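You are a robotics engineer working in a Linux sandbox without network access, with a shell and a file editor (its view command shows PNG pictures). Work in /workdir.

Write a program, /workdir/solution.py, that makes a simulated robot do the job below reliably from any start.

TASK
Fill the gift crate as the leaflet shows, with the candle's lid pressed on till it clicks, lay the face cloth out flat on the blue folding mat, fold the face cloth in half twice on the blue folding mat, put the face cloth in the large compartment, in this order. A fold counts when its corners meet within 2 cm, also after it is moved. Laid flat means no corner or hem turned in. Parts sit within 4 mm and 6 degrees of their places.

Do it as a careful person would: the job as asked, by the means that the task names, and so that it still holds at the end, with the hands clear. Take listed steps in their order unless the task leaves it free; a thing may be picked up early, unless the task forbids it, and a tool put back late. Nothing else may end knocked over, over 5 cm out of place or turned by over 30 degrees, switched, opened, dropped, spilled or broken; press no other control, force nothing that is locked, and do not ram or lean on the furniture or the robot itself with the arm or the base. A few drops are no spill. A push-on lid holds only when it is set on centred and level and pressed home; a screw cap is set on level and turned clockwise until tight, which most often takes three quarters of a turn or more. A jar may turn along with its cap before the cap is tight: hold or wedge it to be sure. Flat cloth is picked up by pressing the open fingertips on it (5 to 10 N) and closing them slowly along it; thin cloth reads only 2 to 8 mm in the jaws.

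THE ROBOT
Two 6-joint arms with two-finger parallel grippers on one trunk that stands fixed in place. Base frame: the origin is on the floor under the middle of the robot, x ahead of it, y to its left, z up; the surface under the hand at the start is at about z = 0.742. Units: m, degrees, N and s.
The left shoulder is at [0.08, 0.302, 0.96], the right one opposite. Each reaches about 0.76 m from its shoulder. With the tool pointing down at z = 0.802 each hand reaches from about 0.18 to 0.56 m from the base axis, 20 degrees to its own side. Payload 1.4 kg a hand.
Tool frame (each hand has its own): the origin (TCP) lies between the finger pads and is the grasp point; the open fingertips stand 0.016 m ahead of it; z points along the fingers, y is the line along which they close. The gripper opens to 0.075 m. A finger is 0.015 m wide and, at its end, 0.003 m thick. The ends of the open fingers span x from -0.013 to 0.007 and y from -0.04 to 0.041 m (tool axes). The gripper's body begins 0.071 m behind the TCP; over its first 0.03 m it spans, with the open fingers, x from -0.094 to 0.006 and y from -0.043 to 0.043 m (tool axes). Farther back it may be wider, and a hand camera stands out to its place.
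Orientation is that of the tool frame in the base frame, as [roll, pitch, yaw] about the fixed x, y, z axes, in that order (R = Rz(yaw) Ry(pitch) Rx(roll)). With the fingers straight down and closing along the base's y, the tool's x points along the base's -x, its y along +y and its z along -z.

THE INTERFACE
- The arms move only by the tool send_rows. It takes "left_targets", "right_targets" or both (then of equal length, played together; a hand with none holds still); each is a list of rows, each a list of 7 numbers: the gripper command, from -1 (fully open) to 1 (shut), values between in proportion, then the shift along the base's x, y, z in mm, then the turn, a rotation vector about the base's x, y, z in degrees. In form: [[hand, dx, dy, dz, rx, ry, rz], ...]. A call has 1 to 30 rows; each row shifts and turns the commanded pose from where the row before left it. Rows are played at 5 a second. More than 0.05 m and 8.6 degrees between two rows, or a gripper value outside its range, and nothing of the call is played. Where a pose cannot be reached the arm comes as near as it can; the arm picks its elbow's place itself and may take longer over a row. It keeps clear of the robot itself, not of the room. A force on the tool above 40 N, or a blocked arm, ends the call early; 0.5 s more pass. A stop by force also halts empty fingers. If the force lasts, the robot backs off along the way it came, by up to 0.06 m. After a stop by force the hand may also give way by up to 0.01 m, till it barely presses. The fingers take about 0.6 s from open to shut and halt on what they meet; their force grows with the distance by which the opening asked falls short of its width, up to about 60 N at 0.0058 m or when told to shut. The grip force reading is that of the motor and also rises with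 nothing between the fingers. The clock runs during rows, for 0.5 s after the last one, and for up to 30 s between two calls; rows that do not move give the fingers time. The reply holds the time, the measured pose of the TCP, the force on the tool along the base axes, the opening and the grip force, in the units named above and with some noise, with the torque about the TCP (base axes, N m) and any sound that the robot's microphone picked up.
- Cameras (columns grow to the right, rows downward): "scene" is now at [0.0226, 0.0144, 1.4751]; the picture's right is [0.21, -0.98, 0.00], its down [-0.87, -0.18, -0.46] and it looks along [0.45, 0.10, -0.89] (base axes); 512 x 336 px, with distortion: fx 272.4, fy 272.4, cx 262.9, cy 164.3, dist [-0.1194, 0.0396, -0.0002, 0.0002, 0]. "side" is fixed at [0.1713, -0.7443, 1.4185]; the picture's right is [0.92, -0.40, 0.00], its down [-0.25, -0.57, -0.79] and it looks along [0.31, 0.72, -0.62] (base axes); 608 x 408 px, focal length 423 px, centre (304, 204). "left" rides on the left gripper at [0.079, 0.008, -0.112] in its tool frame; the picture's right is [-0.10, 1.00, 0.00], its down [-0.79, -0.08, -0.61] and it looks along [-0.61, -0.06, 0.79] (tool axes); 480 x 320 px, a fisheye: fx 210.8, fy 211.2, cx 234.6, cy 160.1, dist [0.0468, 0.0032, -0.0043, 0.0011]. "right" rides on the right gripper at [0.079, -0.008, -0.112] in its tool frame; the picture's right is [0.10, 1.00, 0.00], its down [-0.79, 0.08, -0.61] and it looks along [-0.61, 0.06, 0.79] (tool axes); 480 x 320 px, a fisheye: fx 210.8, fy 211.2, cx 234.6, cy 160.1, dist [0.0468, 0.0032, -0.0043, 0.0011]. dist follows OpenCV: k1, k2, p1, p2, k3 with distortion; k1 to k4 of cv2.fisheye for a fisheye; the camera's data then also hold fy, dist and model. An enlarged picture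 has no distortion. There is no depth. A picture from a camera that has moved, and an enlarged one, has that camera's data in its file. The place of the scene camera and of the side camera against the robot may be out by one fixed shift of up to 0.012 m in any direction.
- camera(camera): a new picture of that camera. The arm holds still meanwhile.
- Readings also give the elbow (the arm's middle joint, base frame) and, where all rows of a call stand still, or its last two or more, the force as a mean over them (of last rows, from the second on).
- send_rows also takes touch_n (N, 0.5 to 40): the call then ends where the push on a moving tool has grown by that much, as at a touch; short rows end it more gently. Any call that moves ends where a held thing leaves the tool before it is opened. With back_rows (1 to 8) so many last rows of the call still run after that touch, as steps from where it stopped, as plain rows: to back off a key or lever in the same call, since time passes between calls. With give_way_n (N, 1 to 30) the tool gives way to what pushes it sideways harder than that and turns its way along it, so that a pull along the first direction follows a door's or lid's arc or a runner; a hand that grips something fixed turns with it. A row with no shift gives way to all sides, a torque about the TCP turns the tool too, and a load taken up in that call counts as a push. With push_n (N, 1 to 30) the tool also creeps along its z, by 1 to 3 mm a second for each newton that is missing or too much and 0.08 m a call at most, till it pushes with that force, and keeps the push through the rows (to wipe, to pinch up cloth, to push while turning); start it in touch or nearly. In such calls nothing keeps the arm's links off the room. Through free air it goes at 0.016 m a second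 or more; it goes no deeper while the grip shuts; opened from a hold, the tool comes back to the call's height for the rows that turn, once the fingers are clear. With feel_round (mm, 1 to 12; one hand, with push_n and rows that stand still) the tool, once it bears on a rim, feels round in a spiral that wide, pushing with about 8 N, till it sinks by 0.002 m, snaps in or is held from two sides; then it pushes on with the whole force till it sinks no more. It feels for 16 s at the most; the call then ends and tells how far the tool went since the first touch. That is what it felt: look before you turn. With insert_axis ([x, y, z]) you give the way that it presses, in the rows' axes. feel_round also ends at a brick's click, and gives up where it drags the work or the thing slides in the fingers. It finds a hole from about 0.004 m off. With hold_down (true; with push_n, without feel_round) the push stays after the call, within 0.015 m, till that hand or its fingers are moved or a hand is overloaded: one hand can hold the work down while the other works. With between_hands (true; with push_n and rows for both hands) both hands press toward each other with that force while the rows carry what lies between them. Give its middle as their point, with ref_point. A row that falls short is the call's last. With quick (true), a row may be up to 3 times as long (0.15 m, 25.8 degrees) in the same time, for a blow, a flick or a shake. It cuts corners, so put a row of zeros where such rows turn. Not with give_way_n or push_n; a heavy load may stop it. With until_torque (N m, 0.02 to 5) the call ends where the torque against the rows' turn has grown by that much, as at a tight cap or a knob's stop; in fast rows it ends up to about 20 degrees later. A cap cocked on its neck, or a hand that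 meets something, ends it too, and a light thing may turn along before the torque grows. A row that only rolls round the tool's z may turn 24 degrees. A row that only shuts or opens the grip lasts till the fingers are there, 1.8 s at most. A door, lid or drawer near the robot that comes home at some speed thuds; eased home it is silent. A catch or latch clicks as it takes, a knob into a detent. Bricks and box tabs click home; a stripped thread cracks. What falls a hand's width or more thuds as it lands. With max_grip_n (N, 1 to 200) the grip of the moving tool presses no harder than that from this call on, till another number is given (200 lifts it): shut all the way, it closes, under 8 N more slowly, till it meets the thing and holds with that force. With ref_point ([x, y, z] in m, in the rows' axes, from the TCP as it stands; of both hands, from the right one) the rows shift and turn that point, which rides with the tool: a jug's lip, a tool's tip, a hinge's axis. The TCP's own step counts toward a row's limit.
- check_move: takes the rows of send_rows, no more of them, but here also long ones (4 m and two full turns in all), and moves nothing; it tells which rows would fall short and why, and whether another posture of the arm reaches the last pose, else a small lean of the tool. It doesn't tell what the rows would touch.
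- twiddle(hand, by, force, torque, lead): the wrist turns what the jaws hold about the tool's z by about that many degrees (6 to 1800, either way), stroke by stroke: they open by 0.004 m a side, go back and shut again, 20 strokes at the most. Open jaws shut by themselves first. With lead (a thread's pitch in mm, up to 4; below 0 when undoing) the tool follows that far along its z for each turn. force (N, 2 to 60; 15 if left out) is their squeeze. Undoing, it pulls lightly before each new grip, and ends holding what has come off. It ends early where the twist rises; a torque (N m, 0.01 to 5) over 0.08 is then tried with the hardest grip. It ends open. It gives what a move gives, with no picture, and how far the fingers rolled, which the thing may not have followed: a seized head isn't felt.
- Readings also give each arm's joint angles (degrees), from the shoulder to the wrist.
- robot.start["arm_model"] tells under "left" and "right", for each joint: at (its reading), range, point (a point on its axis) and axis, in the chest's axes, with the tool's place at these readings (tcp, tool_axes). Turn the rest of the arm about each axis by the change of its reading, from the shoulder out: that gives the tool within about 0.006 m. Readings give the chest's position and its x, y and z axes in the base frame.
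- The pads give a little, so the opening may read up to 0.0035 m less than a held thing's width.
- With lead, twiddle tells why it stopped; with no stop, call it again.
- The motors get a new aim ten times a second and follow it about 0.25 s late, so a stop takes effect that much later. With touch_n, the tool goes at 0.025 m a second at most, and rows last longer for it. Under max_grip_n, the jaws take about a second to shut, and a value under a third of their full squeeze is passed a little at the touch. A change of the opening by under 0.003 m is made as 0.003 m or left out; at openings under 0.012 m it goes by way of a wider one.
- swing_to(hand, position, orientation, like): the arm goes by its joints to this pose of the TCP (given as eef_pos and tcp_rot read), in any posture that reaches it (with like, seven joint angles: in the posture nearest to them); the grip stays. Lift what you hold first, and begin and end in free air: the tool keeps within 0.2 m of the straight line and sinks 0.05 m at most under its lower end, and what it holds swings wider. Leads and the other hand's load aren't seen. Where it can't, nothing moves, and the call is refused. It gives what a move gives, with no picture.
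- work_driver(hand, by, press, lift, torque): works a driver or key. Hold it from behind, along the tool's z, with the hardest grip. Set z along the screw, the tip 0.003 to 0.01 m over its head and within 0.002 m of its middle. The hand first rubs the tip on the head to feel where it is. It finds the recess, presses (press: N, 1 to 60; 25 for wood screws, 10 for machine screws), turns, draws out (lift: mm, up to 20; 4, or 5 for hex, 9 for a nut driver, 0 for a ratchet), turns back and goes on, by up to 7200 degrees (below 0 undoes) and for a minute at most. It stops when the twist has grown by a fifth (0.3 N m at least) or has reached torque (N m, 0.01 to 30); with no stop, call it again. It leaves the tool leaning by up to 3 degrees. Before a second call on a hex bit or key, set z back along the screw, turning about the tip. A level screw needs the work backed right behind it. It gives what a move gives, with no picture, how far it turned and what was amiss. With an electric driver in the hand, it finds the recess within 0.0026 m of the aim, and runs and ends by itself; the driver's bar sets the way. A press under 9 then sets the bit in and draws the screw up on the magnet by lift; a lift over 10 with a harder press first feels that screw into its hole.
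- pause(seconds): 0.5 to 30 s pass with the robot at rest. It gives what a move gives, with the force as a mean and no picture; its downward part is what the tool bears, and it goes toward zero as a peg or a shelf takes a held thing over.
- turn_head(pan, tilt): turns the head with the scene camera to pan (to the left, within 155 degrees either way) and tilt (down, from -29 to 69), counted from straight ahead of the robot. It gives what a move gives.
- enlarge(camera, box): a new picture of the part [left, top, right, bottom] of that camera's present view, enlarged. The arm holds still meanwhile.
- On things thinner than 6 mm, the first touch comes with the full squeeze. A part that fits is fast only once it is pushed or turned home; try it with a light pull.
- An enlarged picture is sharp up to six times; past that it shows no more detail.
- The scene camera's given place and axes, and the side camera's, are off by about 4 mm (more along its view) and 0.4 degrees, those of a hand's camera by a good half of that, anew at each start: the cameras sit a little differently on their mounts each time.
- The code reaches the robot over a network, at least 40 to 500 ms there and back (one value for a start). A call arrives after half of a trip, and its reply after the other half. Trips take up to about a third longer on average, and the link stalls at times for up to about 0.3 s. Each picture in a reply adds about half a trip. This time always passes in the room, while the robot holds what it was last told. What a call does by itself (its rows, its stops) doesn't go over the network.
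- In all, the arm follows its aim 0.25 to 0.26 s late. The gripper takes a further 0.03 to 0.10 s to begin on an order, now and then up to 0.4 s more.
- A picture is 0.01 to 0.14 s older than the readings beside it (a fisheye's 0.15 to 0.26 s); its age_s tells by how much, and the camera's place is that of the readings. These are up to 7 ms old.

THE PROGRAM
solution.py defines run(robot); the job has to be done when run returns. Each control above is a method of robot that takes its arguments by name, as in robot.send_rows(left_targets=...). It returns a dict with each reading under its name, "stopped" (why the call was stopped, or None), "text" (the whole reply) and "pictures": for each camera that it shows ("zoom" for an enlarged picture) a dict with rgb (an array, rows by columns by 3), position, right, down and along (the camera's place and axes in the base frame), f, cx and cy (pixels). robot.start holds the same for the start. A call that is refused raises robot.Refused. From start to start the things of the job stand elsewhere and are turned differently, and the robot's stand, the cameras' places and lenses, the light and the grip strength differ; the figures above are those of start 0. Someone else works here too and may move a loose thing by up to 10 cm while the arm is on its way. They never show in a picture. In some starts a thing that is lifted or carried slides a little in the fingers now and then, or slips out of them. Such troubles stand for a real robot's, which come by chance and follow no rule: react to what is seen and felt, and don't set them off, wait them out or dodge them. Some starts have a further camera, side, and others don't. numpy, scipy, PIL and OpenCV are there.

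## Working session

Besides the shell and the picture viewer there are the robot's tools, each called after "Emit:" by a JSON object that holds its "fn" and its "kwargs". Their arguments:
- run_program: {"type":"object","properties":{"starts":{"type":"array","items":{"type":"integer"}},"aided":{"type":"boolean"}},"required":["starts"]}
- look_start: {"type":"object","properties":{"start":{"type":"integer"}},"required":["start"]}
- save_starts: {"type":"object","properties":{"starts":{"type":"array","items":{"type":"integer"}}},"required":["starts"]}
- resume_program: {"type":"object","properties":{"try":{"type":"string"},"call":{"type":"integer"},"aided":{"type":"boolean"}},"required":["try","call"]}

Start 0 reads:
clock: 0.0
left_eef_pos: [0.3245, 0.3407, 0.9623]
left_tcp_rot: [179.6, 0.3, 179.4]
left_wrist_force: [-0.1, -0.1, -0.4]
left_wrist_torque: [0.02, -0.01, 0.01]
left_opening: 0.075
left_grasp_force: 0.1
left_joint angles: [-7.2, 8.3, 0.0, 99.6, 71.7, 90.4, -7.8]
left_elbow: [0.118, 0.307, 1.2211]
right_eef_pos: [0.2733, -0.0024, 0.9629]
right_tcp_rot: [179.4, 0.1, -179.5]
right_wrist_force: [0.0, -1.1, 0.0]
right_wrist_torque: [-0.01, 0.0, -0.01]
right_opening: 0.075
right_grasp_force: 0.1
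right_joint angles: [49.0, 26.9, 0.0, 75.0, 77.6, 89.7, 48.5]
right_elbow: [0.1511, -0.195, 1.1951]
chest position: [-0.0001, 0.0002, 0.9601]
chest axes: [[1.0, 0.0, 0.0], [0.0, 1.0, 0.0], [0.0, 0.0, 1.0]]
head pan, tilt: [11.9, 62.3]
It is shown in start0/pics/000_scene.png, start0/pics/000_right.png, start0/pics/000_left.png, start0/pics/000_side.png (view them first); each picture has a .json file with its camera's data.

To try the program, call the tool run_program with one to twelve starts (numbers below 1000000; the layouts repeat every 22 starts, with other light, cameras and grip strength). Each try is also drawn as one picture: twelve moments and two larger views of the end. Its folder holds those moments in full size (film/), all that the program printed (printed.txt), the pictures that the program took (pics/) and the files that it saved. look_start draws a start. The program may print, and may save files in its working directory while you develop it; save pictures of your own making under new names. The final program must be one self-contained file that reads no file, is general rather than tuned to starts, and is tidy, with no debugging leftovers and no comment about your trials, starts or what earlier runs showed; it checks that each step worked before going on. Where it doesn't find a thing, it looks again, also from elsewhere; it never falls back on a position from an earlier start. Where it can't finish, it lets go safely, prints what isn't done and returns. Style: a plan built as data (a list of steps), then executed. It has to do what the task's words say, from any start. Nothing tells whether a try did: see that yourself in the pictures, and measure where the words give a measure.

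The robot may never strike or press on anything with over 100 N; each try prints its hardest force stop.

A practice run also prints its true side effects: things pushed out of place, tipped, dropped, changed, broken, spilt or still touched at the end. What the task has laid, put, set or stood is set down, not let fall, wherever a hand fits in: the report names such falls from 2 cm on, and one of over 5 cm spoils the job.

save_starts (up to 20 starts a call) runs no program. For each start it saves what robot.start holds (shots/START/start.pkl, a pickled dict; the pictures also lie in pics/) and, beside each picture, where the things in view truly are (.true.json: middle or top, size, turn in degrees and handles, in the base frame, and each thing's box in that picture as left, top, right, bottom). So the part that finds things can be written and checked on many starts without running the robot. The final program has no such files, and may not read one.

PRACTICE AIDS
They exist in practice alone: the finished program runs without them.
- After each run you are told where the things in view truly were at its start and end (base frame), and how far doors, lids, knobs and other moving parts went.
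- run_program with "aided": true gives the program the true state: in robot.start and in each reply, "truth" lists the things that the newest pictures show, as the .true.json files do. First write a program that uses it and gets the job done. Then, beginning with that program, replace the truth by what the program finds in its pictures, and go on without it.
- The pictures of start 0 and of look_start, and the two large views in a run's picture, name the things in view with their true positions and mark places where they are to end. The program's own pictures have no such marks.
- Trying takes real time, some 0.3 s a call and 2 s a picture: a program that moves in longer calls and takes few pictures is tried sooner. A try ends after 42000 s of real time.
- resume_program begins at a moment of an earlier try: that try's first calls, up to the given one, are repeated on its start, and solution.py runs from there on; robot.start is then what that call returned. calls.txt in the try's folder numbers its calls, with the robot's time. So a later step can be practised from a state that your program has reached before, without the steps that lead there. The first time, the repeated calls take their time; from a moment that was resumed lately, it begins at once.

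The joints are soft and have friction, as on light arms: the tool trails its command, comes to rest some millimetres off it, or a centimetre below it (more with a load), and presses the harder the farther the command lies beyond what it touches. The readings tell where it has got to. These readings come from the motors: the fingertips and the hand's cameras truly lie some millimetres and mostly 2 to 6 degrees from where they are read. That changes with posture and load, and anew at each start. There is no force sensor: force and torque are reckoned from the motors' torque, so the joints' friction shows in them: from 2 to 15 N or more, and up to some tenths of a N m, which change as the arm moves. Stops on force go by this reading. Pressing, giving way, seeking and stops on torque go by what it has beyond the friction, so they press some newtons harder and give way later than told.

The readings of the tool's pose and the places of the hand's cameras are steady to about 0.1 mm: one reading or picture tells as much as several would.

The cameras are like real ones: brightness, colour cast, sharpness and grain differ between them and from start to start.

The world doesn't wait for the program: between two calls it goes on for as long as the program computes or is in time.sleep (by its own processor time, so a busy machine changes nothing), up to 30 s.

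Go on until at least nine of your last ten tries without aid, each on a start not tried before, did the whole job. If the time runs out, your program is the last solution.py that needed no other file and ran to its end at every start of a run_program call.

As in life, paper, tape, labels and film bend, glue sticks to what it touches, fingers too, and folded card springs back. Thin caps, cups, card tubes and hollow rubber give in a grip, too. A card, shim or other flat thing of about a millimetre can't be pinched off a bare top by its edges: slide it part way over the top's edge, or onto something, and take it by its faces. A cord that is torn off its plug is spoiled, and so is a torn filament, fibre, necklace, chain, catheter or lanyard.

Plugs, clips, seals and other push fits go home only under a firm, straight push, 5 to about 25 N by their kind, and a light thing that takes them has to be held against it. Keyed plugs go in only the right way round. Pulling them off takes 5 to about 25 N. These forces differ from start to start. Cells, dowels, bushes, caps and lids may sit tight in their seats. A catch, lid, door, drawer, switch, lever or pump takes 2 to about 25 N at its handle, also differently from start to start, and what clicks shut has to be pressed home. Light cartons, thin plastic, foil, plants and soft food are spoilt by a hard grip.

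```bash
cd /workdir; ls -laR . | head -100; nproc; free -g; python3 -V; pip list 2>/dev/null | head -100
```

```text
.:
total 16
drwxr-xr-x  4 agent agent 4096 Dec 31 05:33 .
drwxr-xr-x 22 root  root  4096 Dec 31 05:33 ..
drwxr-xr-x  2 agent agent 4096 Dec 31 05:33 pics
drwxr-xr-x  3 agent agent 4096 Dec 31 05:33 start0

./pics:
total 8
drwxr-xr-x 2 agent agent 4096 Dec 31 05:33 .
drwxr-xr-x 4 agent agent 4096 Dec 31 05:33 ..

./start0:
total 12
drwxr-xr-x 3 agent agent 4096 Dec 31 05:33 .
drwxr-xr-x 4 agent agent 4096 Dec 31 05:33 ..
drwxr-xr-x 2 agent agent 4096 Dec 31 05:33 pics

./start0/pics:
total 1124
drwxr-xr-x 2 agent agent   4096 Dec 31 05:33 .
drwxr-xr-x 3 agent agent   4096 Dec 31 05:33 ..
-rw-r--r-- 1 agent agent    274 Jan  1  1970 000_left.json
-rw-r--r-- 1 agent agent 212266 Jan  1  1970 000_left.png
-rw-r--r-- 1 agent agent    275 Jan  1  1970 000_right.json
-rw-r--r-- 1 agent agent 231605 Jan  1  1970 000_right.png
-rw-r--r-- 1 agent agent    276 Jan  1  1970 000_scene.json
-rw-r--r-- 1 agent agent 258569 Jan  1  1970 000_scene.png
-rw-r--r-- 1 agent agent    199 Jan  1  1970 000_side.json
-rw-r--r-- 1 agent agent 415411 Jan  1  1970 000_side.png
2
               total        used        free      shared  buff/cache   available
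Mem:               3           0           3           0           0           3
Swap:              0           0           0
Python 3.13.15
```

View /workdir/start0/pics/000_scene.png

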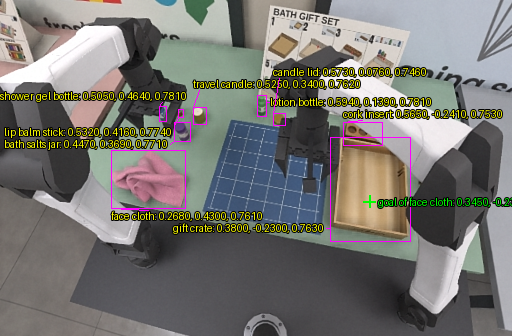

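View /workdir/start0/pics/000_right.png

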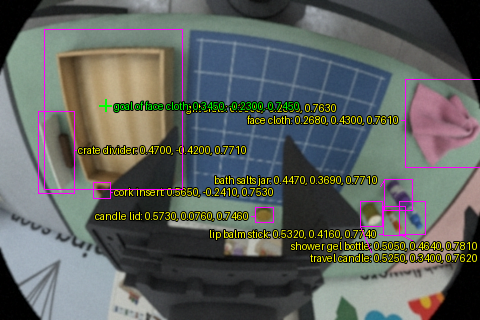

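View /workdir/start0/pics/000_left.png

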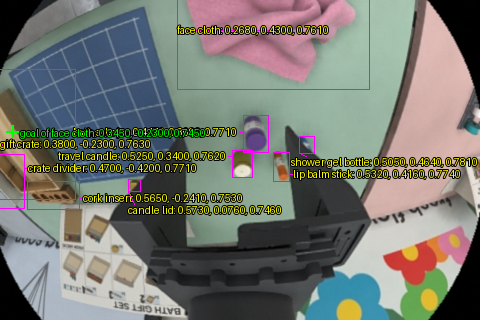

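View /workdir/start0/pics/000_side.png

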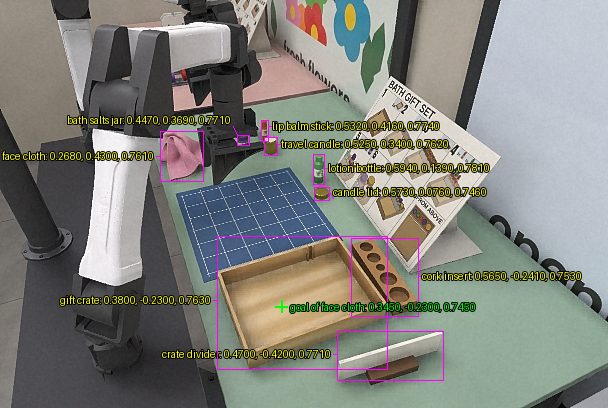

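Emit:
{"fn": "save_starts", "kwargs": {"starts": [0,1,2,3,4,5,6,7,8,9,10,11,12,13,14,15,16,17,18,19]}}

```text
shots/0: start.pkl, pics/000_scene.true.json, pics/000_right.true.json, pics/000_left.true.json, pics/000_side.true.json
shots/1: start.pkl, pics/000_scene.true.json, pics/000_right.true.json, pics/000_left.true.json, pics/000_side.true.json
shots/2: start.pkl, pics/000_scene.true.json, pics/000_right.true.json, pics/000_left.true.json, pics/000_side.true.json
shots/3: start.pkl, pics/000_scene.true.json, pics/000_right.true.json, pics/000_left.true.json, pics/000_side.true.json
shots/4: start.pkl, pics/000_scene.true.json, pics/000_right.true.json, pics/000_left.true.json, pics/000_side.true.json
shots/5: start.pkl, pics/000_scene.true.json, pics/000_right.true.json, pics/000_left.true.json, pics/000_side.true.json
shots/6: start.pkl, pics/000_scene.true.json, pics/000_right.true.json, pics/000_left.true.json, pics/000_side.true.json
shots/7: start.pkl, pics/000_scene.true.json, pics/000_right.true.json, pics/000_left.true.json, pics/000_side.true.json
shots/8: start.pkl, pics/000_scene.true.json, pics/000_right.true.json, pics/000_left.true.json, pics/000_side.true.json
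shots/9: start.pkl, pics/000_scene.true.json, pics/000_right.true.json, pics/000_left.true.json, pics/000_side.true.json
shots/10: start.pkl, pics/000_scene.true.json, pics/000_right.true.json, pics/000_left.true.json, pics/000_side.true.json
shots/11: start.pkl, pics/000_scene.true.json, pics/000_right.true.json, pics/000_left.true.json, pics/000_side.true.json
shots/12: start.pkl, pics/000_scene.true.json, pics/000_right.true.json, pics/000_left.true.json, pics/000_side.true.json
shots/13: start.pkl, pics/000_scene.true.json, pics/000_right.true.json, pics/000_left.true.json, pics/000_side.true.json
shots/14: start.pkl, pics/000_scene.true.json, pics/000_right.true.json, pics/000_left.true.json, pics/000_side.true.json
shots/15: start.pkl, pics/000_scene.true.json, pics/000_right.true.json, pics/000_left.true.json, pics/000_side.true.json
shots/16: start.pkl, pics/000_scene.true.json, pics/000_right.true.json, pics/000_left.true.json, pics/000_side.true.json
shots/17: start.pkl, pics/000_scene.true.json, pics/000_right.true.json, pics/000_left.true.json, pics/000_side.true.json
shots/18: start.pkl, pics/000_scene.true.json, pics/000_right.true.json, pics/000_left.true.json, pics/000_side.true.json
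shots/19: start.pkl, pics/000_scene.true.json, pics/000_right.true.json, pics/000_left.true.json, pics/000_side.true.json
```

```bash
cd /workdir; cat start0/pics/*.json; python3 -c "
import numpy, scipy, cv2, PIL; print(numpy.__version__, scipy.__version__, cv2.__version__, PIL.__version__)"; python3 -c "help('modules')" 2>/dev/null | head -120; which gcc g++ cc clang; df -h .
```

```text
{"position": [0.2447, 0.348, 1.0746], "right": [0.1077, 0.9942, 0.0061], "down": [0.7828, -0.0886, 0.6159], "along": [0.6129, -0.0615, -0.7878], "f": 210.8, "cx": 234.6, "cy": 160.1, "fy": 211.2, "dist": [0.0468, 0.0032, -0.0043, 0.0011], "model": "fisheye", "age_s": 0.191}{"position": [0.1936, -0.0118, 1.0752], "right": [-0.1066, 0.9942, 0.0088], "down": [0.7859, 0.0789, 0.6132], "along": [0.6091, 0.0724, -0.7898], "f": 210.8, "cx": 234.6, "cy": 160.1, "fy": 211.2, "dist": [0.0468, 0.0032, -0.0043, 0.0011], "model": "fisheye", "age_s": 0.226}{"position": [0.0226, 0.0144, 1.4751], "right": [0.2055, -0.9786, 0.0], "down": [-0.8667, -0.182, -0.4644], "along": [0.4544, 0.0954, -0.8856], "f": 272.4, "cx": 262.9, "cy": 164.3, "fy": 272.4, "dist": [-0.1194, 0.0396, -0.0002, 0.0002, 0], "model": "radial", "age_s": 0.046}{"position": [0.1713, -0.7443, 1.4185], "right": [0.9168, -0.3993, 0.0], "down": [-0.2461, -0.5652, -0.7874], "along": [0.3144, 0.7219, -0.6164], "f": 423.4, "cx": 304.0, "cy": 204.0, "age_s": 0.041}2.3.5 1.16.1 4.12.0 12.3.0

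Please wait a moment while I gather a list of all available modules...

OpenGL              _stat               fcntl               readline
PIL                 _statistics         filecmp             reprlib
__future__          _string             fileinput           resource
__hello__           _strptime           fnmatch             rlcompleter
__phello__          _struct             fractions           robot_link
_abc                _suggestions        fsspec              runpy
_aix_support        _symtable           ftplib              sched
_android_support    _sysconfig          functools           scipy
_apple_support      _sysconfigdata__linux_x86_64-linux-gnu gc                  secrets
_ast                _testbuffer         genericpath         select
_asyncio            _testcapi           getopt              selectors
_bisect             _testclinic         getpass             shelve
_blake2             _testclinic_limited gettext             shlex
_bz2                _testexternalinspection glfw                shutil
_codecs             _testimportmultiple glob                signal
_codecs_cn          _testinternalcapi   graphlib            site
_codecs_hk          _testlimitedcapi    grp                 smtplib
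_codecs_iso2022     _testmultiphase     gzip                socket
_codecs_jp          _testsinglephase    hashlib             socketserver
_codecs_kr          _thread             heapq               sqlite3
_codecs_tw          _threading_local    hmac                sre_compile
_collections        _tokenize           html                sre_constants
_collections_abc    _tracemalloc        http                sre_parse
_colorize           _typing             idlelib             ssl
_compat_pickle      _uuid               imaplib             stat
_compression        _warnings           importlib           statistics
_contextvars        _weakref            importlib_resources string
_csv                _weakrefset         inspect             stringprep
_ctypes             _xxtestfuzz         io                  struct
_ctypes_test        _zoneinfo           ipaddress           subprocess
_curses             abc                 itertools           symtable
_curses_panel       absl                json                sys
_datetime           antigravity         keyword             sysconfig
_dbm                argparse            linecache           syslog
_decimal            array               locale              tabnanny
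_elementtree        ast                 logging             tarfile
_functools          asyncio             lzma                tempfile
_gdbm               atexit              mailbox             termios
_hashlib            base64              marshal             test
_heapq              bdb                 math                textwrap
_imp                binascii            mimetypes           this
_interpchannels     bisect              mmap                threading
_interpqueues       builtins            modulefinder        time
_interpreters       bz2                 mujoco              timeit
_io                 cProfile            multiprocessing     tkinter
_ios_support        calendar            netrc               token
_json               cmath               ntpath              tokenize
_locale             cmd                 nturl2path          tomllib
_lsprof             code                numbers             trace
_lzma               codecs              numpy               traceback
_markupbase         codeop              opcode              tracemalloc
_md5                collections         operator            tty
_multibytecodec     colorsys            optparse            turtle
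_multiprocessing    compileall          os                  turtledemo
_opcode             concurrent          pathlib             types
_opcode_metadata    configparser        pdb                 typing
_operator           contextlib          pickle              typing_extensions
_osx_support        contextvars         pickletools         unicodedata
_pickle             copy                pkgutil             unittest
_posixshmem         copyreg             platform            urllib
_posixsubprocess    csv                 plistlib            uuid
_py_abc             ctypes              poplib              venv
_pydatetime         curses              posix               warnings
_pydecimal          cv2                 posixpath           wave
_pyio               dataclasses         pprint              weakref
_pylong             datetime            profile             webbrowser
_pyrepl             dbm                 pstats              wsgiref
_queue              decimal             pty                 xml
_random             difflib             pwd                 xmlrpc
_sha1               dis                 py_compile          xxlimited
_sha2               doctest             pyclbr              xxlimited_35
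_sha3               email               pydoc               xxsubtype
_signal             encodings           pydoc_data          zipapp
_sitebuiltins       ensurepip           pyexpat             zipfile
_socket             enum                queue               zipimport
_sqlite3            errno               quopri              zipp
_sre                etils               random              zlib
_ssl                faulthandler        re                  zoneinfo

Enter any module name to get more help.  Or, type "modules spam" to search
for modules whose name or summary contain the string "spam".

Filesystem      Size  Used Avail Use% Mounted on
/dev/vda        252G  1.4G   80G   2% /which: no gcc in (/usr/local/sbin:/usr/local/bin:/usr/sbin:/usr/bin:/sbin:/bin)
which: no g++ in (/usr/local/sbin:/usr/local/bin:/usr/sbin:/usr/bin:/sbin:/bin)
which: no cc in (/usr/local/sbin:/usr/local/bin:/usr/sbin:/usr/bin:/sbin:/bin)
which: no clang in (/usr/local/sbin:/usr/local/bin:/usr/sbin:/usr/bin:/sbin:/bin)
```

```bash
cd /workdir; cat shots/0/pics/000_scene.true.json; echo; cat shots/0/pics/000_side.true.json; echo; python3 -c "
import pickle
s=pickle.load(open('shots/0/start.pkl','rb'))
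for k,v in s.items():
    if k=='pictures':
        for c,p in v.items(): print(c,{a:(b if a!='rgb' else b.shape) for a,b in p.items()})
    else: print(k,':',v)
"
```

```text
{"time_s": 0.0, "things": [{"name": "crate divider", "centre": [0.47, -0.42, 0.771], "size": [0.19, 0.006, 0.052], "yaw": -6.0, "tilt": 0, "foot_top_z": [0.745, 0.797]}, {"name": "cork insert", "centre": [0.565, -0.241, 0.753], "size": [0.189, 0.052, 0.026], "yaw": -93.0, "tilt": 0, "foot_top_z": [0.74, 0.766], "box": [343, 122, 382, 145]}, {"name": "shower gel bottle", "centre": [0.505, 0.464, 0.781], "size": [0.028, 0.028, 0.082], "yaw": 76.0, "tilt": 0, "foot_top_z": [0.74, 0.822], "box": [159, 106, 166, 121]}, {"name": "lotion bottle", "centre": [0.594, 0.139, 0.781], "size": [0.028, 0.028, 0.082], "yaw": 96.0, "tilt": 0, "foot_top_z": [0.74, 0.822], "box": [257, 95, 266, 116]}, {"name": "lip balm stick", "centre": [0.532, 0.416, 0.774], "size": [0.018, 0.018, 0.068], "yaw": -127.0, "tilt": 0, "foot_top_z": [0.74, 0.808], "box": [178, 109, 183, 117]}, {"name": "bath salts jar", "centre": [0.447, 0.369, 0.771], "size": [0.034, 0.034, 0.062], "yaw": -123.0, "tilt": 0, "foot_top_z": [0.74, 0.802], "box": [174, 122, 190, 141]}, {"name": "travel candle", "centre": [0.525, 0.34, 0.762], "size": [0.038, 0.038, 0.044], "yaw": -117.0, "tilt": 0, "foot_top_z": [0.74, 0.784], "box": [193, 107, 206, 124]}, {"name": "candle lid", "centre": [0.573, 0.076, 0.746], "size": [0.039, 0.039, 0.013], "yaw": -23.0, "tilt": 0, "foot_top_z": [0.74, 0.753], "box": [273, 113, 285, 125]}, {"name": "face cloth", "centre": [0.268, 0.43, 0.761], "corners": [[0.25, 0.533, 0.755], [0.213, 0.299, 0.743], [0.3, 0.314, 0.766], [0.375, 0.462, 0.745]], "top_z": 0.798, "own_corners": [[0.309, 0.496, 0.746], [0.219, 0.451, 0.743],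 [0.213, 0.299, 0.743], [0.375, 0.462, 0.745]], "lies_open": 0.34, "box": [111, 150, 185, 208]}, {"name": "blue folding mat", "top": [0.38, 0.065, 0.742], "size": [0.34, 0.33], "yaw": -90.0}, {"name": "large compartment", "top": [0.345, -0.23, 0.745], "size": [0.186, 0.186], "yaw": -90.0}, {"name": "gift crate", "centre": [0.38, -0.23, 0.763], "size": [0.204, 0.274, 0.046], "yaw": -90.0, "tilt": 0, "foot_top_z": [0.74, 0.786], "box": [330, 137, 410, 241]}]}
{"time_s": 0.0, "things": [{"name": "crate divider", "centre": [0.47, -0.42, 0.771], "size": [0.19, 0.006, 0.052], "yaw": -6.0, "tilt": 0, "foot_top_z": [0.745, 0.797], "box": [337, 331, 443, 380]}, {"name": "cork insert", "centre": [0.565, -0.241, 0.753], "size": [0.189, 0.052, 0.026], "yaw": -93.0, "tilt": 0, "foot_top_z": [0.74, 0.766], "box": [351, 238, 418, 316]}, {"name": "shower gel bottle", "centre": [0.505, 0.464, 0.781], "size": [0.028, 0.028, 0.082], "yaw": 76.0, "tilt": 0, "foot_top_z": [0.74, 0.822]}, {"name": "lotion bottle", "centre": [0.594, 0.139, 0.781], "size": [0.028, 0.028, 0.082], "yaw": 96.0, "tilt": 0, "foot_top_z": [0.74, 0.822], "box": [313, 154, 324, 184]}, {"name": "lip balm stick", "centre": [0.532, 0.416, 0.774], "size": [0.018, 0.018, 0.068], "yaw": -127.0, "tilt": 0, "foot_top_z": [0.74, 0.808], "box": [261, 120, 268, 141]}, {"name": "bath salts jar", "centre": [0.447, 0.369, 0.771], "size": [0.034, 0.034, 0.062], "yaw": -123.0, "tilt": 0, "foot_top_z": [0.74, 0.802], "box": [237, 135, 249, 145]}, {"name": "travel candle", "centre": [0.525, 0.34, 0.762], "size": [0.038, 0.038, 0.044], "yaw": -117.0, "tilt": 0, "foot_top_z": [0.74, 0.784], "box": [264, 137, 277, 155]}, {"name": "candle lid", "centre": [0.573, 0.076, 0.746], "size": [0.039, 0.039, 0.013], "yaw": -23.0, "tilt": 0, "foot_top_z":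 [0.74, 0.753], "box": [314, 187, 329, 200]}, {"name": "face cloth", "centre": [0.268, 0.43, 0.761], "corners": [[0.25, 0.533, 0.755], [0.213, 0.299, 0.743], [0.3, 0.314, 0.766], [0.375, 0.462, 0.745]], "top_z": 0.798, "own_corners": [[0.309, 0.496, 0.746], [0.219, 0.451, 0.743], [0.213, 0.299, 0.743], [0.375, 0.462, 0.745]], "lies_open": 0.34, "box": [160, 131, 203, 181]}, {"name": "blue folding mat", "top": [0.38, 0.065, 0.742], "size": [0.34, 0.33], "yaw": -90.0}, {"name": "large compartment", "top": [0.345, -0.23, 0.745], "size": [0.186, 0.186], "yaw": -90.0}, {"name": "gift crate", "centre": [0.38, -0.23, 0.763], "size": [0.204, 0.274, 0.046], "yaw": -90.0, "tilt": 0, "foot_top_z": [0.74, 0.786], "box": [217, 236, 387, 369]}]}
stopped : None
text : clock: 0.0
left_eef_pos: [0.3245, 0.3407, 0.9623]
left_tcp_rot: [179.6, 0.3, 179.4]
left_wrist_force: [-0.1, -0.1, -0.4]
left_wrist_torque: [0.02, -0.01, 0.01]
left_opening: 0.075
left_grasp_force: 0.1
left_joint angles: [-7.2, 8.3, 0.0, 99.6, 71.7, 90.4, -7.8]
left_elbow: [0.118, 0.307, 1.2211]
right_eef_pos: [0.2733, -0.0024, 0.9629]
right_tcp_rot: [179.4, 0.1, -179.5]
right_wrist_force: [0.0, -1.1, 0.0]
right_wrist_torque: [-0.01, 0.0, -0.01]
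right_opening: 0.075
right_grasp_force: 0.1
right_joint angles: [49.0, 26.9, 0.0, 75.0, 77.6, 89.7, 48.5]
right_elbow: [0.1511, -0.195, 1.1951]
chest position: [-0.0001, 0.0002, 0.9601]
chest axes: [[1.0, 0.0, 0.0], [0.0, 1.0, 0.0], [0.0, 0.0, 1.0]]
head pan, tilt: [11.9, 62.3]
clock : 0.0
left_eef_pos : [0.3245, 0.3407, 0.9623]
left_tcp_rot : [179.6, 0.3, 179.4]
left_wrist_force : [-0.1, -0.1, -0.4]
left_wrist_torque : [0.02, -0.01, 0.01]
left_opening : 0.075
left_grasp_force : 0.1
left_joint angles : [-7.2, 8.3, 0.0, 99.6, 71.7, 90.4, -7.8]
left_elbow : [0.118, 0.307, 1.2211]
right_eef_pos : [0.2733, -0.0024, 0.9629]
right_tcp_rot : [179.4, 0.1, -179.5]
right_wrist_force : [0.0, -1.1, 0.0]
right_wrist_torque : [-0.01, 0.0, -0.01]
right_opening : 0.075
right_grasp_force : 0.1
right_joint angles : [49.0, 26.9, 0.0, 75.0, 77.6, 89.7, 48.5]
right_elbow : [0.1511, -0.195, 1.1951]
chest position : [-0.0001, 0.0002, 0.9601]
chest axes : [[1.0, 0.0, 0.0], [0.0, 1.0, 0.0], [0.0, 0.0, 1.0]]
head pan, tilt : [11.9, 62.3]
scene {'position': array([0.0226, 0.0144, 1.4751]), 'right': array([ 0.2055, -0.9786,  0.    ]), 'down': array([-0.8667, -0.182 , -0.4644]), 'along': array([ 0.4544,  0.0954, -0.8856]), 'f': 272.4, 'cx': 262.9, 'cy': 164.3, 'fy': 272.4, 'dist': array([-0.1194,  0.0396, -0.0002,  0.0002,  0.    ]), 'model': 'radial', 'age_s': 0.046, 'rgb': (336, 512, 3)}
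right {'position': array([ 0.1936, -0.0118,  1.0752]), 'right': array([-0.1066,  0.9942,  0.0088]), 'down': array([0.7859, 0.0789, 0.6132]), 'along': array([ 0.6091,  0.0724, -0.7898]), 'f': 210.8, 'cx': 234.6, 'cy': 160.1, 'fy': 211.2, 'dist': array([ 0.0468,  0.0032, -0.0043,  0.0011]), 'model': 'fisheye', 'age_s': 0.226, 'rgb': (320, 480, 3)}
left {'position': array([0.2447, 0.348 , 1.0746]), 'right': array([0.1077, 0.9942, 0.0061]), 'down': array([ 0.7828, -0.0886,  0.6159]), 'along': array([ 0.6129, -0.0615, -0.7878]), 'f': 210.8, 'cx': 234.6, 'cy': 160.1, 'fy': 211.2, 'dist': array([ 0.0468,  0.0032, -0.0043,  0.0011]), 'model': 'fisheye', 'age_s': 0.191, 'rgb': (320, 480, 3)}
side {'position': array([ 0.1713, -0.7443,  1.4185]), 'right': array([ 0.9168, -0.3993,  0.    ]), 'down': array([-0.2461, -0.5652, -0.7874]), 'along': array([ 0.3144,  0.7219, -0.6164]), 'f': 423.4, 'cx': 304.0, 'cy': 204.0, 'age_s': 0.041, 'rgb': (408, 608, 3)}
arm_model : {'left': {'at': [-7.23, 8.32, 0.0, 99.59, 71.72, 90.35, -7.81], 'range': [[-148.0, 173.0], [-88.0, 118.0], [0.0, 0.0], [2.0, 175.0], [-88.0, 88.0], [2.0, 178.0], [-118.0, 118.0]], 'point': [[0.06, 0.3, -0.0409], [0.0798, 0.3025, 0.0], [0.0798, 0.3025, 0.0], [0.1177, 0.3073, 0.2612], [0.3673, 0.339, 0.243], [0.407, 0.344, 0.1692], [0.368, 0.3393, 0.1337]], 'axis': [[0.0, 0.0, -1.0], [-0.1259, 0.992, 0.0], [0.0, 0.0, 0.0], [-0.1259, 0.992, 0.0], [-0.1259, 0.992, 0.0], [0.992, 0.1259, 0.0065], [-0.0056, -0.007, 1.0]], 'slides': [False, False, False, False, False, False, False], 'tcp': [0.3247, 0.3407, 0.0024], 'tool_axes': [[-0.9999, 0.0101, -0.0056], [0.0101, 0.9999, 0.007], [0.0056, 0.007, -1.0]]}, 'right': {'at': [49.05, 26.94, 0.0, 75.0, 77.58, 89.66, 48.51], 'range': [[-148.0, 173.0], [-88.0, 118.0], [0.0, 0.0], [2.0, 175.0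], [-88.0, 88.0], [2.0, 178.0], [-118.0, 118.0]], 'point': [[0.06, -0.3, -0.0409], [0.0731, -0.2849, 0.0], [0.0731, -0.2849, 0.0], [0.1515, -0.1945, 0.2354], [0.3167, -0.0041, 0.2434], [0.343, 0.0261, 0.1697], [0.3172, -0.0033, 0.1341]], 'axis': [[0.0, 0.0, 1.0], [-0.7553, 0.6554, 0.0], [0.0, 0.0, 0.0], [-0.7553, 0.6554, 0.0], [-0.7553, 0.6554, 0.0], [-0.6554, -0.7552, -0.0084], [0.001, 0.0103, -0.9999]], 'slides': [False, False, False, False, False, False, False], 'tcp': [0.2733, -0.0024, 0.003], 'tool_axes': [[-1.0, -0.0094, -0.0011], [-0.0094, 0.9999, 0.0102], [0.001, 0.0103, -0.9999]]}}
```

Emit:
{"fn": "save_starts", "kwargs": {"starts": [20,21,22,23,24,25,26,27,28,29,30,31,32,33,34,35,36,37,38,39]}}

```text
shots/20: start.pkl, pics/000_scene.true.json, pics/000_right.true.json, pics/000_left.true.json, pics/000_side.true.json
shots/21: start.pkl, pics/000_scene.true.json, pics/000_right.true.json, pics/000_left.true.json, pics/000_side.true.json
shots/22: start.pkl, pics/000_scene.true.json, pics/000_right.true.json, pics/000_left.true.json, pics/000_side.true.json
shots/23: start.pkl, pics/000_scene.true.json, pics/000_right.true.json, pics/000_left.true.json, pics/000_side.true.json
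shots/24: start.pkl, pics/000_scene.true.json, pics/000_right.true.json, pics/000_left.true.json, pics/000_side.true.json
shots/25: start.pkl, pics/000_scene.true.json, pics/000_right.true.json, pics/000_left.true.json, pics/000_side.true.json
shots/26: start.pkl, pics/000_scene.true.json, pics/000_right.true.json, pics/000_left.true.json, pics/000_side.true.json
shots/27: start.pkl, pics/000_scene.true.json, pics/000_right.true.json, pics/000_left.true.json, pics/000_side.true.json
shots/28: start.pkl, pics/000_scene.true.json, pics/000_right.true.json, pics/000_left.true.json, pics/000_side.true.json
shots/29: start.pkl, pics/000_scene.true.json, pics/000_right.true.json, pics/000_left.true.json, pics/000_side.true.json
shots/30: start.pkl, pics/000_scene.true.json, pics/000_right.true.json, pics/000_left.true.json, pics/000_side.true.json
shots/31: start.pkl, pics/000_scene.true.json, pics/000_right.true.json, pics/000_left.true.json, pics/000_side.true.json
shots/32: start.pkl, pics/000_scene.true.json, pics/000_right.true.json, pics/000_left.true.json, pics/000_side.true.json
shots/33: start.pkl, pics/000_scene.true.json, pics/000_right.true.json, pics/000_left.true.json, pics/000_side.true.json
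shots/34: start.pkl, pics/000_scene.true.json, pics/000_right.true.json, pics/000_left.true.json, pics/000_side.true.json
shots/35: start.pkl, pics/000_scene.true.json, pics/000_right.true.json, pics/000_left.true.json, pics/000_side.true.json
shots/36: start.pkl, pics/000_scene.true.json, pics/000_right.true.json, pics/000_left.true.json, pics/000_side.true.json
shots/37: start.pkl, pics/000_scene.true.json, pics/000_right.true.json, pics/000_left.true.json, pics/000_side.true.json
shots/38: start.pkl, pics/000_scene.true.json, pics/000_right.true.json, pics/000_left.true.json, pics/000_side.true.json
shots/39: start.pkl, pics/000_scene.true.json, pics/000_right.true.json, pics/000_left.true.json, pics/000_side.true.json
```

```bash
cd /workdir; mkdir -p dev view; cat > dev/lay.py <<'E'
import json,glob,pickle,numpy as np
from PIL import Image
for s in range(40):
    th={}
    for f in glob.glob(f'shots/{s}/pics/*.true.json'):
        for t in json.load(open(f))['things']: th[t['name']]=t
    st=pickle.load(open(f'shots/{s}/start.pkl','rb'))
    if s<24:
        print('== start',s,st['left_eef_pos'],st['right_eef_pos'],st['chest position'],st['head pan, tilt'],list(st['pictures']))
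        print('   ','; '.join(f"{n.split()[0][:5]+n.split()[-1][:3]} {t.get('centre',t.get('top'))} {t.get('yaw','')}" for n,t in sorted(th.items())))
ims=[Image.open(f'shots/{s}/pics/000_scene.png') for s in range(24)]
for k in range(2):
    M=Image.new('RGB',(512*3,336*4))
    for i in range(12): M.paste(ims[k*12+i],((i%3)*512,(i//3)*336))
    M.save(f'view/scenes{k}.png')
E
python3 dev/lay.py
```

```text
== start 0 [0.3245, 0.3407, 0.9623] [0.2733, -0.0024, 0.9629] [-0.0001, 0.0002, 0.9601] [11.9, 62.3] ['scene', 'right', 'left', 'side']
    bathjar [0.447, 0.369, 0.771] -123.0; bluemat [0.38, 0.065, 0.742] -90.0; candllid [0.573, 0.076, 0.746] -23.0; corkins [0.565, -0.241, 0.753] -93.0; cratediv [0.47, -0.42, 0.771] -6.0; faceclo [0.268, 0.43, 0.761] ; giftcra [0.38, -0.23, 0.763] -90.0; largecom [0.345, -0.23, 0.745] -90.0; lipsti [0.532, 0.416, 0.774] -127.0; lotiobot [0.594, 0.139, 0.781] 96.0; showebot [0.505, 0.464, 0.781] 76.0; travecan [0.525, 0.34, 0.762] -117.0
== start 1 [0.2724, 0.4444, 0.9611] [0.2955, -0.1561, 1.0265] [0.0001, 0.0001, 0.9599] [-11.6, 57.9] ['scene', 'right', 'left', 'side']
    bathjar [0.764, 0.165, 0.771] 20.0; bluemat [0.48, -0.085, 0.742] -90.0; candllid [0.553, 0.367, 0.746] -74.0; corkins [0.735, -0.475, 0.753] -21.0; cratediv [0.518, -0.563, 0.771] -19.0; faceclo [0.386, 0.28, 0.762] ; giftcra [0.48, -0.38, 0.763] -90.0; largecom [0.445, -0.38, 0.745] -90.0; lipsti [0.59, 0.278, 0.774] 96.0; lotiobot [0.609, 0.199, 0.781] 159.0; showebot [0.674, 0.194, 0.781] 164.0; travecan [0.686, -0.052, 0.762] -70.0
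== start 2 [0.2157, 0.5067, 0.9611] [0.2692, -0.0502, 0.9625] [0.0001, 0.0003, 0.96] [5.2, 64.9] ['scene', 'right', 'left', 'side']
    bathjar [0.701, 0.359, 0.771] -90.0; bluemat [0.48, 0.065, 0.742] -90.0; candllid [0.501, 0.478, 0.746] -23.0; corkins [0.763, -0.239, 0.753] -32.0; cratediv [0.449, -0.425, 0.771] 16.0; faceclo [0.382, 0.375, 0.761] ; giftcra [0.48, -0.23, 0.763] -90.0; largecom [0.445, -0.23, 0.745] -90.0; lipsti [0.556, 0.415, 0.774] 67.0; lotiobot [0.539, 0.352, 0.781] -173.0; showebot [0.683, 0.18, 0.781] -94.0; travecan [0.635, 0.474, 0.762] -21.0
== start 3 [0.3621, 0.3064, 0.9625] [0.3016, -0.3865, 0.9607] [0.0, 0.0001, 0.96] [11.8, 62.7] ['scene', 'right', 'left', 'side']
    bathjar [0.465, 0.551, 0.771] 179.0; bluemat [0.43, 0.115, 0.742] -90.0; candllid [0.644, 0.48, 0.746] -135.0; corkins [0.632, -0.236, 0.753] -86.0; cratediv [0.36, -0.335, 0.771] 7.0; dividhol [0.36, -0.335, 0.748] 7.0; faceclo [0.331, 0.354, 0.763] ; giftcra [0.43, -0.18, 0.763] -90.0; largecom [0.395, -0.18, 0.745] -90.0; lipsti [0.662, 0.047, 0.774] 157.0; lotiobot [0.652, 0.186, 0.781] -167.0; showebot [0.53, 0.546, 0.781] -115.0; travecan [0.49, 0.371, 0.762] -37.0
== start 4 [0.3275, 0.3797, 0.9627] [0.2738, -0.0113, 0.9628] [0.0001, -0.0, 0.9599] [6.2, 58.9] ['scene', 'right', 'left', 'side']
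    bathjar [0.635, 0.273, 0.771] 27.0; bluemat [0.43, 0.115, 0.742] -90.0; candllid [0.652, 0.387, 0.746] 9.0; corkins [0.642, -0.291, 0.753] 92.0; cratediv [0.415, -0.34, 0.771] 13.0; dividhol [0.415, -0.34, 0.748] 13.0; faceclo [0.321, 0.353, 0.763] ; giftcra [0.43, -0.18, 0.763] -90.0; largecom [0.395, -0.18, 0.745] -90.0; lipsti [0.506, 0.582, 0.774] 130.0; lotiobot [0.687, 0.447, 0.781] 56.0; showebot [0.642, 0.187, 0.781] -109.0; travecan [0.491, 0.372, 0.762] 54.0
== start 5 [0.2758, 0.441, 0.9608] [0.3544, -0.1734, 0.9628] [-0.0001, -0.0001, 0.96] [-23.7, 63.7] ['scene', 'right', 'left', 'side']
    bathjar [0.586, 0.14, 0.771] -144.0; bluemat [0.38, -0.085, 0.742] -90.0; candllid [0.451, 0.233, 0.746] -2.0; corkins [0.651, -0.485, 0.753] 31.0; cratediv [0.431, -0.557, 0.771] 18.0; dividhol [0.431, -0.557, 0.748] 18.0; faceclo [0.263, 0.195, 0.761] ; giftcra [0.38, -0.38, 0.763] -90.0; largecom [0.345, -0.38, 0.745] -90.0; leafllea [0.732, -0.106, 0.873] -89.0; lipsti [0.532, 0.124, 0.774] 76.0; lotiobot [0.526, 0.246, 0.781] 22.0; showebot [0.52, 0.181, 0.781] -59.0; travecan [0.46, 0.131, 0.762] -120.0; yellospo [0.286, 0.845, 0.77] -90.0
== start 6 [0.3105, 0.2454, 1.0218] [0.3242, -0.0804, 0.9629] [-0.0001, -0.0, 0.9599] [7.7, 54.8] ['scene', 'right', 'left', 'side']
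    bathjar [0.697, 0.184, 0.771] -45.0; bluemat [0.48, 0.065, 0.742] -90.0; candllid [0.702, 0.284, 0.746] -54.0; corkins [0.766, -0.209, 0.753] -171.0; cratediv [0.491, -0.414, 0.771] -17.0; dividhol [0.491, -0.414, 0.748] -17.0; faceclo [0.365, 0.35, 0.763] ; giftcra [0.48, -0.23, 0.763] -90.0; largecom [0.445, -0.23, 0.745] -90.0; lipsti [0.533, 0.373, 0.774] -174.0; lotiobot [0.716, 0.438, 0.781] -16.0; showebot [0.643, 0.303, 0.781] -177.0; travecan [0.556, 0.29, 0.762] -104.0
== start 7 [0.2573, 0.4625, 1.0157] [0.3099, -0.1239, 0.9629] [-0.0001, -0.0, 0.9599] [-7.9, 54.8] ['scene', 'right', 'left', 'side']
    bathjar [0.603, 0.209, 0.771] 86.0; bluemat [0.48, -0.035, 0.742] -90.0; candllid [0.526, 0.198, 0.746] 0.0; corkins [0.721, -0.439, 0.753] -53.0; cratediv [0.467, -0.516, 0.771] 16.0; faceclo [0.367, 0.273, 0.762] ; giftcra [0.48, -0.33, 0.763] -90.0; largecom [0.445, -0.33, 0.745] -90.0; lipsti [0.567, 0.256, 0.774] -76.0; lotiobot [0.585, 0.409, 0.781] 53.0; showebot [0.657, 0.296, 0.781] 41.0; travecan [0.696, 0.026, 0.762] -3.0
== start 8 [0.3104, 0.2445, 1.0291] [0.2732, -0.0068, 0.9632] [0.0, -0.0001, 0.9601] [1.6, 60.2] ['scene', 'right', 'left', 'side']
    bathjar [0.499, 0.302, 0.771] 121.0; bluemat [0.43, 0.065, 0.742] -90.0; candllid [0.569, 0.304, 0.746] -107.0; corkins [0.623, -0.045, 0.754] -89.0; cratediv [0.357, -0.397, 0.771] -17.0; faceclo [0.335, 0.345, 0.761] ; giftcra [0.43, -0.23, 0.763] -90.0; largecom [0.395, -0.23, 0.745] -90.0; lipsti [0.631, 0.284, 0.774] -153.0; lotiobot [0.432, 0.498, 0.781] -128.0; showebot [0.52, 0.392, 0.781] -69.0; travecan [0.334, 0.51, 0.762] 164.0
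== start 9 [0.3183, 0.234, 0.9625] [0.2714, -0.0349, 0.9629] [0.0001, -0.0, 0.9601] [-1.0, 57.9] ['scene', 'right', 'left', 'side']
    bathjar [0.589, 0.319, 0.771] -40.0; bluemat [0.48, 0.015, 0.742] -90.0; candllid [0.688, 0.123, 0.746] -75.0; corkins [0.747, -0.381, 0.753] -156.0; cratediv [0.441, -0.428, 0.771] 5.0; faceclo [0.386, 0.272, 0.761] ; giftcra [0.48, -0.28, 0.763] -90.0; largecom [0.445, -0.28, 0.745] -90.0; lipsti [0.513, 0.265, 0.774] 69.0; lotiobot [0.656, 0.24, 0.781] 2.0; showebot [0.566, 0.204, 0.781] -168.0; travecan [0.424, 0.47, 0.762] 136.0
== start 10 [0.268, 0.4534, 0.9957] [0.289, -0.1679, 1.0229] [-0.0, 0.0002, 0.96] [-11.7, 63.5] ['scene', 'right', 'left', 'side']
    bathjar [0.577, 0.389, 0.771] 108.0; bluemat [0.48, -0.035, 0.742] -90.0; candllid [0.662, 0.281, 0.746] 7.0; corkins [0.757, -0.342, 0.753] -124.0; cratediv [0.47, -0.513, 0.771] -11.0; faceclo [0.364, 0.276, 0.763] ; giftcra [0.48, -0.33, 0.763] -90.0; largecom [0.445, -0.33, 0.745] -90.0; lipsti [0.694, -0.013, 0.774] 128.0; lotiobot [0.603, 0.291, 0.781] 101.0; showebot [0.688, 0.084, 0.781] -81.0; travecan [0.544, 0.177, 0.762] -53.0
== start 11 [0.2073, 0.5139, 1.0156] [0.2697, -0.0501, 0.9625] [0.0001, -0.0, 0.96] [7.4, 61.4] ['scene', 'right', 'left', 'side']
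    bathjar [0.549, 0.366, 0.771] 94.0; bluemat [0.38, 0.115, 0.742] -90.0; candllid [0.392, 0.579, 0.746] -100.0; corkins [0.607, -0.3, 0.753] -108.0; cratediv [0.389, -0.351, 0.771] -16.0; dividhol [0.389, -0.351, 0.748] -16.0; faceclo [0.287, 0.366, 0.76] ; giftcra [0.38, -0.18, 0.763] -90.0; largecom [0.345, -0.18, 0.745] -90.0; lipsti [0.634, 0.148, 0.774] 74.0; lotiobot [0.516, 0.439, 0.781] -166.0; showebot [0.416, 0.379, 0.781] -177.0; travecan [0.607, 0.088, 0.762] -170.0
== start 12 [0.2448, 0.4816, 0.986] [0.2694, -0.0558, 0.9926] [-0.0001, 0.0, 0.96] [-5.2, 60.5] ['scene', 'right', 'left', 'side']
    bathjar [0.554, 0.254, 0.771] -170.0; bluemat [0.43, -0.035, 0.742] -90.0; candllid [0.585, 0.179, 0.746] -90.0; corkins [0.686, -0.339, 0.753] 105.0; cratediv [0.447, -0.521, 0.771] -8.0; faceclo [0.379, 0.256, 0.761] ; giftcra [0.43, -0.33, 0.763] -90.0; largecom [0.395, -0.33, 0.745] -90.0; lipsti [0.505, 0.224, 0.774] 20.0; lotiobot [0.64, 0.155, 0.781] -164.0; showebot [0.441, 0.378, 0.781] -121.0; travecan [0.624, 0.378, 0.762] -57.0
== start 13 [0.26, 0.4597, 0.9616] [0.2991, -0.1491, 1.0257] [0.0001, 0.0001, 0.9599] [-1.7, 55.4] ['scene', 'right', 'left', 'side']
    bathjar [0.656, 0.131, 0.771] -142.0; bluemat [0.53, -0.085, 0.742] -90.0; candllid [0.719, -0.077, 0.746] -7.0; corkins [0.786, -0.465, 0.753] -167.0; cratediv [0.524, -0.565, 0.771] -5.0; faceclo [0.48, 0.156, 0.761] ; giftcra [0.53, -0.38, 0.763] -90.0; largecom [0.495, -0.38, 0.745] -90.0; lipsti [0.703, 0.21, 0.774] 68.0; lotiobot [0.713, 0.278, 0.781] 52.0; showebot [0.522, 0.387, 0.781] -131.0; travecan [0.592, 0.277, 0.762] -68.0
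== start 14 [0.2938, 0.1638, 0.9908] [0.301, -0.1453, 0.9953] [0.0, -0.0001, 0.96] [-6.6, 59.9] ['scene', 'right', 'left', 'side']
    bathjar [0.485, 0.393, 0.771] 82.0; bluemat [0.43, -0.035, 0.742] -90.0; candllid [0.639, 0.213, 0.746] 31.0; corkins [0.672, -0.359, 0.753] -127.0; cratediv [0.392, -0.524, 0.771] 2.0; faceclo [0.338, 0.249, 0.76] ; giftcra [0.43, -0.33, 0.763] -90.0; largecom [0.395, -0.33, 0.745] -90.0; lipsti [0.633, 0.007, 0.774] 132.0; lotiobot [0.398, 0.392, 0.781] 53.0; showebot [0.507, 0.294, 0.781] 132.0; travecan [0.631, 0.369, 0.762] -114.0
== start 15 [0.2205, 0.5057, 1.0075] [0.2702, -0.0482, 0.9626] [0.0, -0.0, 0.9601] [0.4, 59.6] ['scene', 'right', 'left', 'side']
    bathjar [0.471, 0.449, 0.771] -6.0; bluemat [0.43, 0.065, 0.742] -90.0; candllid [0.591, 0.34, 0.746] -40.0; corkins [0.616, -0.265, 0.753] -85.0; cratediv [0.37, -0.395, 0.771] 25.0; dividhol [0.37, -0.395, 0.748] 25.0; faceclo [0.313, 0.328, 0.762] ; giftcra [0.43, -0.23, 0.763] -90.0; largecom [0.395, -0.23, 0.745] -90.0; lipsti [0.694, 0.373, 0.774] -142.0; lotiobot [0.712, 0.244, 0.781] 22.0; showebot [0.654, 0.181, 0.781] 132.0; travecan [0.496, 0.292, 0.762] 90.0
== start 16 [0.2719, 0.4476, 0.9612] [0.3033, -0.1399, 1.019] [0.0001, -0.0, 0.9601] [-14.6, 54.8] ['scene', 'right', 'left', 'side']
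    bathjar [0.55, 0.219, 0.771] 166.0; bluemat [0.48, -0.085, 0.742] -90.0; candllid [0.722, 0.223, 0.746] 1.0; corkins [0.72, -0.48, 0.753] 91.0; cratediv [0.441, -0.536, 0.771] 16.0; faceclo [0.352, 0.164, 0.761] ; giftcra [0.48, -0.38, 0.763] -90.0; largecom [0.445, -0.38, 0.745] -90.0; lipsti [0.568, 0.139, 0.774] 83.0; lotiobot [0.685, 0.044, 0.781] 51.0; showebot [0.628, 0.219, 0.781] 54.0; travecan [0.668, 0.104, 0.762] -144.0
== start 17 [0.2026, 0.5164, 0.9914] [0.2992, -0.3933, 0.9616] [-0.0001, -0.0003, 0.96] [2.7, 50.9] ['scene', 'right', 'left', 'side']
    bathjar [0.495, 0.51, 0.771] -9.0; bluemat [0.43, 0.115, 0.742] -90.0; candllid [0.612, 0.351, 0.746] 76.0; corkins [0.623, -0.171, 0.753] -92.0; cratediv [0.352, -0.366, 0.771] -34.0; dividhol [0.352, -0.366, 0.748] -34.0; faceclo [0.325, 0.433, 0.762] ; giftcra [0.43, -0.18, 0.763] -90.0; largecom [0.395, -0.18, 0.745] -90.0; lipsti [0.634, 0.047, 0.774] -66.0; lotiobot [0.625, 0.446, 0.781] 174.0; showebot [0.673, 0.47, 0.781] 6.0; travecan [0.492, 0.364, 0.762] -140.0
== start 18 [0.2237, 0.5007, 1.008] [0.2721, -0.0245, 0.9632] [-0.0001, -0.0001, 0.9598] [5.5, 58.6] ['scene', 'right', 'left', 'side']
    bathjar [0.518, 0.416, 0.771] 121.0; bluemat [0.43, 0.065, 0.742] -90.0; candllid [0.608, 0.432, 0.746] -34.0; corkins [0.617, -0.228, 0.753] -86.0; cratediv [0.381, -0.426, 0.771] 18.0; faceclo [0.32, 0.368, 0.762] ; giftcra [0.43, -0.23, 0.763] -90.0; largecom [0.395, -0.23, 0.745] -90.0; lipsti [0.473, 0.322, 0.774] -75.0; lotiobot [0.706, 0.385, 0.781] 106.0; showebot [0.676, 0.306, 0.781] 138.0; travecan [0.625, 0.124, 0.762] 118.0
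== start 19 [0.253, 0.4677, 0.9911] [0.3545, -0.1744, 0.9629] [0.0, 0.0002, 0.9601] [-3.6, 57.7] ['scene', 'right', 'left', 'side']
    bathjar [0.588, 0.201, 0.771] 71.0; bluemat [0.48, -0.035, 0.742] -90.0; candllid [0.783, 0.232, 0.746] 122.0; corkins [0.679, -0.195, 0.753] 92.0; cratediv [0.456, -0.486, 0.771] -16.0; dividhol [0.456, -0.486, 0.748] -16.0; faceclo [0.372, 0.24, 0.761] ; giftcra [0.48, -0.33, 0.763] -90.0; largecom [0.445, -0.33, 0.745] -90.0; lipsti [0.693, 0.071, 0.774] 62.0; lotiobot [0.525, 0.217, 0.781] -53.0; showebot [0.435, 0.373, 0.781] 166.0; travecan [0.684, 0.227, 0.762] 90.0
== start 20 [0.3507, 0.3445, 0.9625] [0.2736, -0.0186, 0.9629] [0.0002, -0.0, 0.96] [14.6, 48.9] ['scene', 'right', 'left', 'side']
    bathjar [0.48, 0.448, 0.771] 104.0; bluemat [0.43, 0.115, 0.742] -90.0; candllid [0.606, 0.416, 0.746] -136.0; corkins [0.617, -0.142, 0.753] -93.0; cratediv [0.392, -0.374, 0.771] -21.0; dividhol [0.392, -0.374, 0.748] -21.0; faceclo [0.343, 0.455, 0.762] ; giftcra [0.43, -0.18, 0.763] -90.0; largecom [0.395, -0.18, 0.745] -90.0; lipsti [0.754, 0.431, 0.774] 150.0; lotiobot [0.573, 0.482, 0.781] 116.0; showebot [0.521, 0.357, 0.781] -173.0; travecan [0.619, 0.313, 0.762] 176.0
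== start 21 [0.2418, 0.481, 0.961] [0.3096, -0.1252, 0.9629] [0.0001, 0.0001, 0.9599] [-4.8, 52.7] ['scene', 'right', 'left', 'side']
    bathjar [0.662, -0.02, 0.772] 156.0; bluemat [0.48, -0.035, 0.742] -90.0; candllid [0.625, 0.207, 0.746] -61.0; corkins [0.755, -0.397, 0.753] -78.0; cratediv [0.474, -0.491, 0.771] -22.0; dividhol [0.474, -0.491, 0.748] -22.0; faceclo [0.368, 0.223, 0.762] ; giftcra [0.48, -0.33, 0.763] -90.0; largecom [0.445, -0.33, 0.745] -90.0; lipsti [0.535, 0.277, 0.774] 120.0; lotiobot [0.511, 0.183, 0.781] 102.0; showebot [0.549, 0.341, 0.781] 152.0; travecan [0.612, 0.417, 0.762] -137.0
== start 22 [0.3157, 0.2406, 1.0305] [0.2734, -0.0013, 0.9634] [-0.0, 0.0, 0.9601] [10.2, 61.9] ['scene', 'right', 'left', 'side']
    bathjar [0.447, 0.369, 0.771] -123.0; bluemat [0.38, 0.065, 0.742] -90.0; candllid [0.573, 0.076, 0.746] -23.0; corkins [0.565, -0.241, 0.753] -93.0; cratediv [0.47, -0.42, 0.771] -6.0; faceclo [0.268, 0.43, 0.761] ; giftcra [0.38, -0.23, 0.763] -90.0; largecom [0.345, -0.23, 0.745] -90.0; lipsti [0.532, 0.416, 0.774] -127.0; lotiobot [0.594, 0.139, 0.781] 96.0; showebot [0.505, 0.464, 0.781] 76.0; travecan [0.525, 0.34, 0.762] -117.0
== start 23 [0.2721, 0.4433, 0.9614] [0.3496, -0.1851, 0.9628] [-0.0, -0.0001, 0.9599] [-14.7, 52.4] ['scene', 'right', 'left', 'side']
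    bathjar [0.764, 0.165, 0.771] 20.0; bluemat [0.48, -0.085, 0.742] -90.0; candllid [0.553, 0.367, 0.746] -74.0; corkins [0.735, -0.475, 0.753] -21.0; cratediv [0.518, -0.563, 0.771] -19.0; faceclo [0.386, 0.28, 0.762] ; giftcra [0.48, -0.38, 0.763] -90.0; largecom [0.445, -0.38, 0.745] -90.0; lipsti [0.59, 0.278, 0.774] 96.0; lotiobot [0.609, 0.199, 0.781] 159.0; showebot [0.674, 0.194, 0.781] 164.0; travecan [0.686, -0.052, 0.762] -70.0
```

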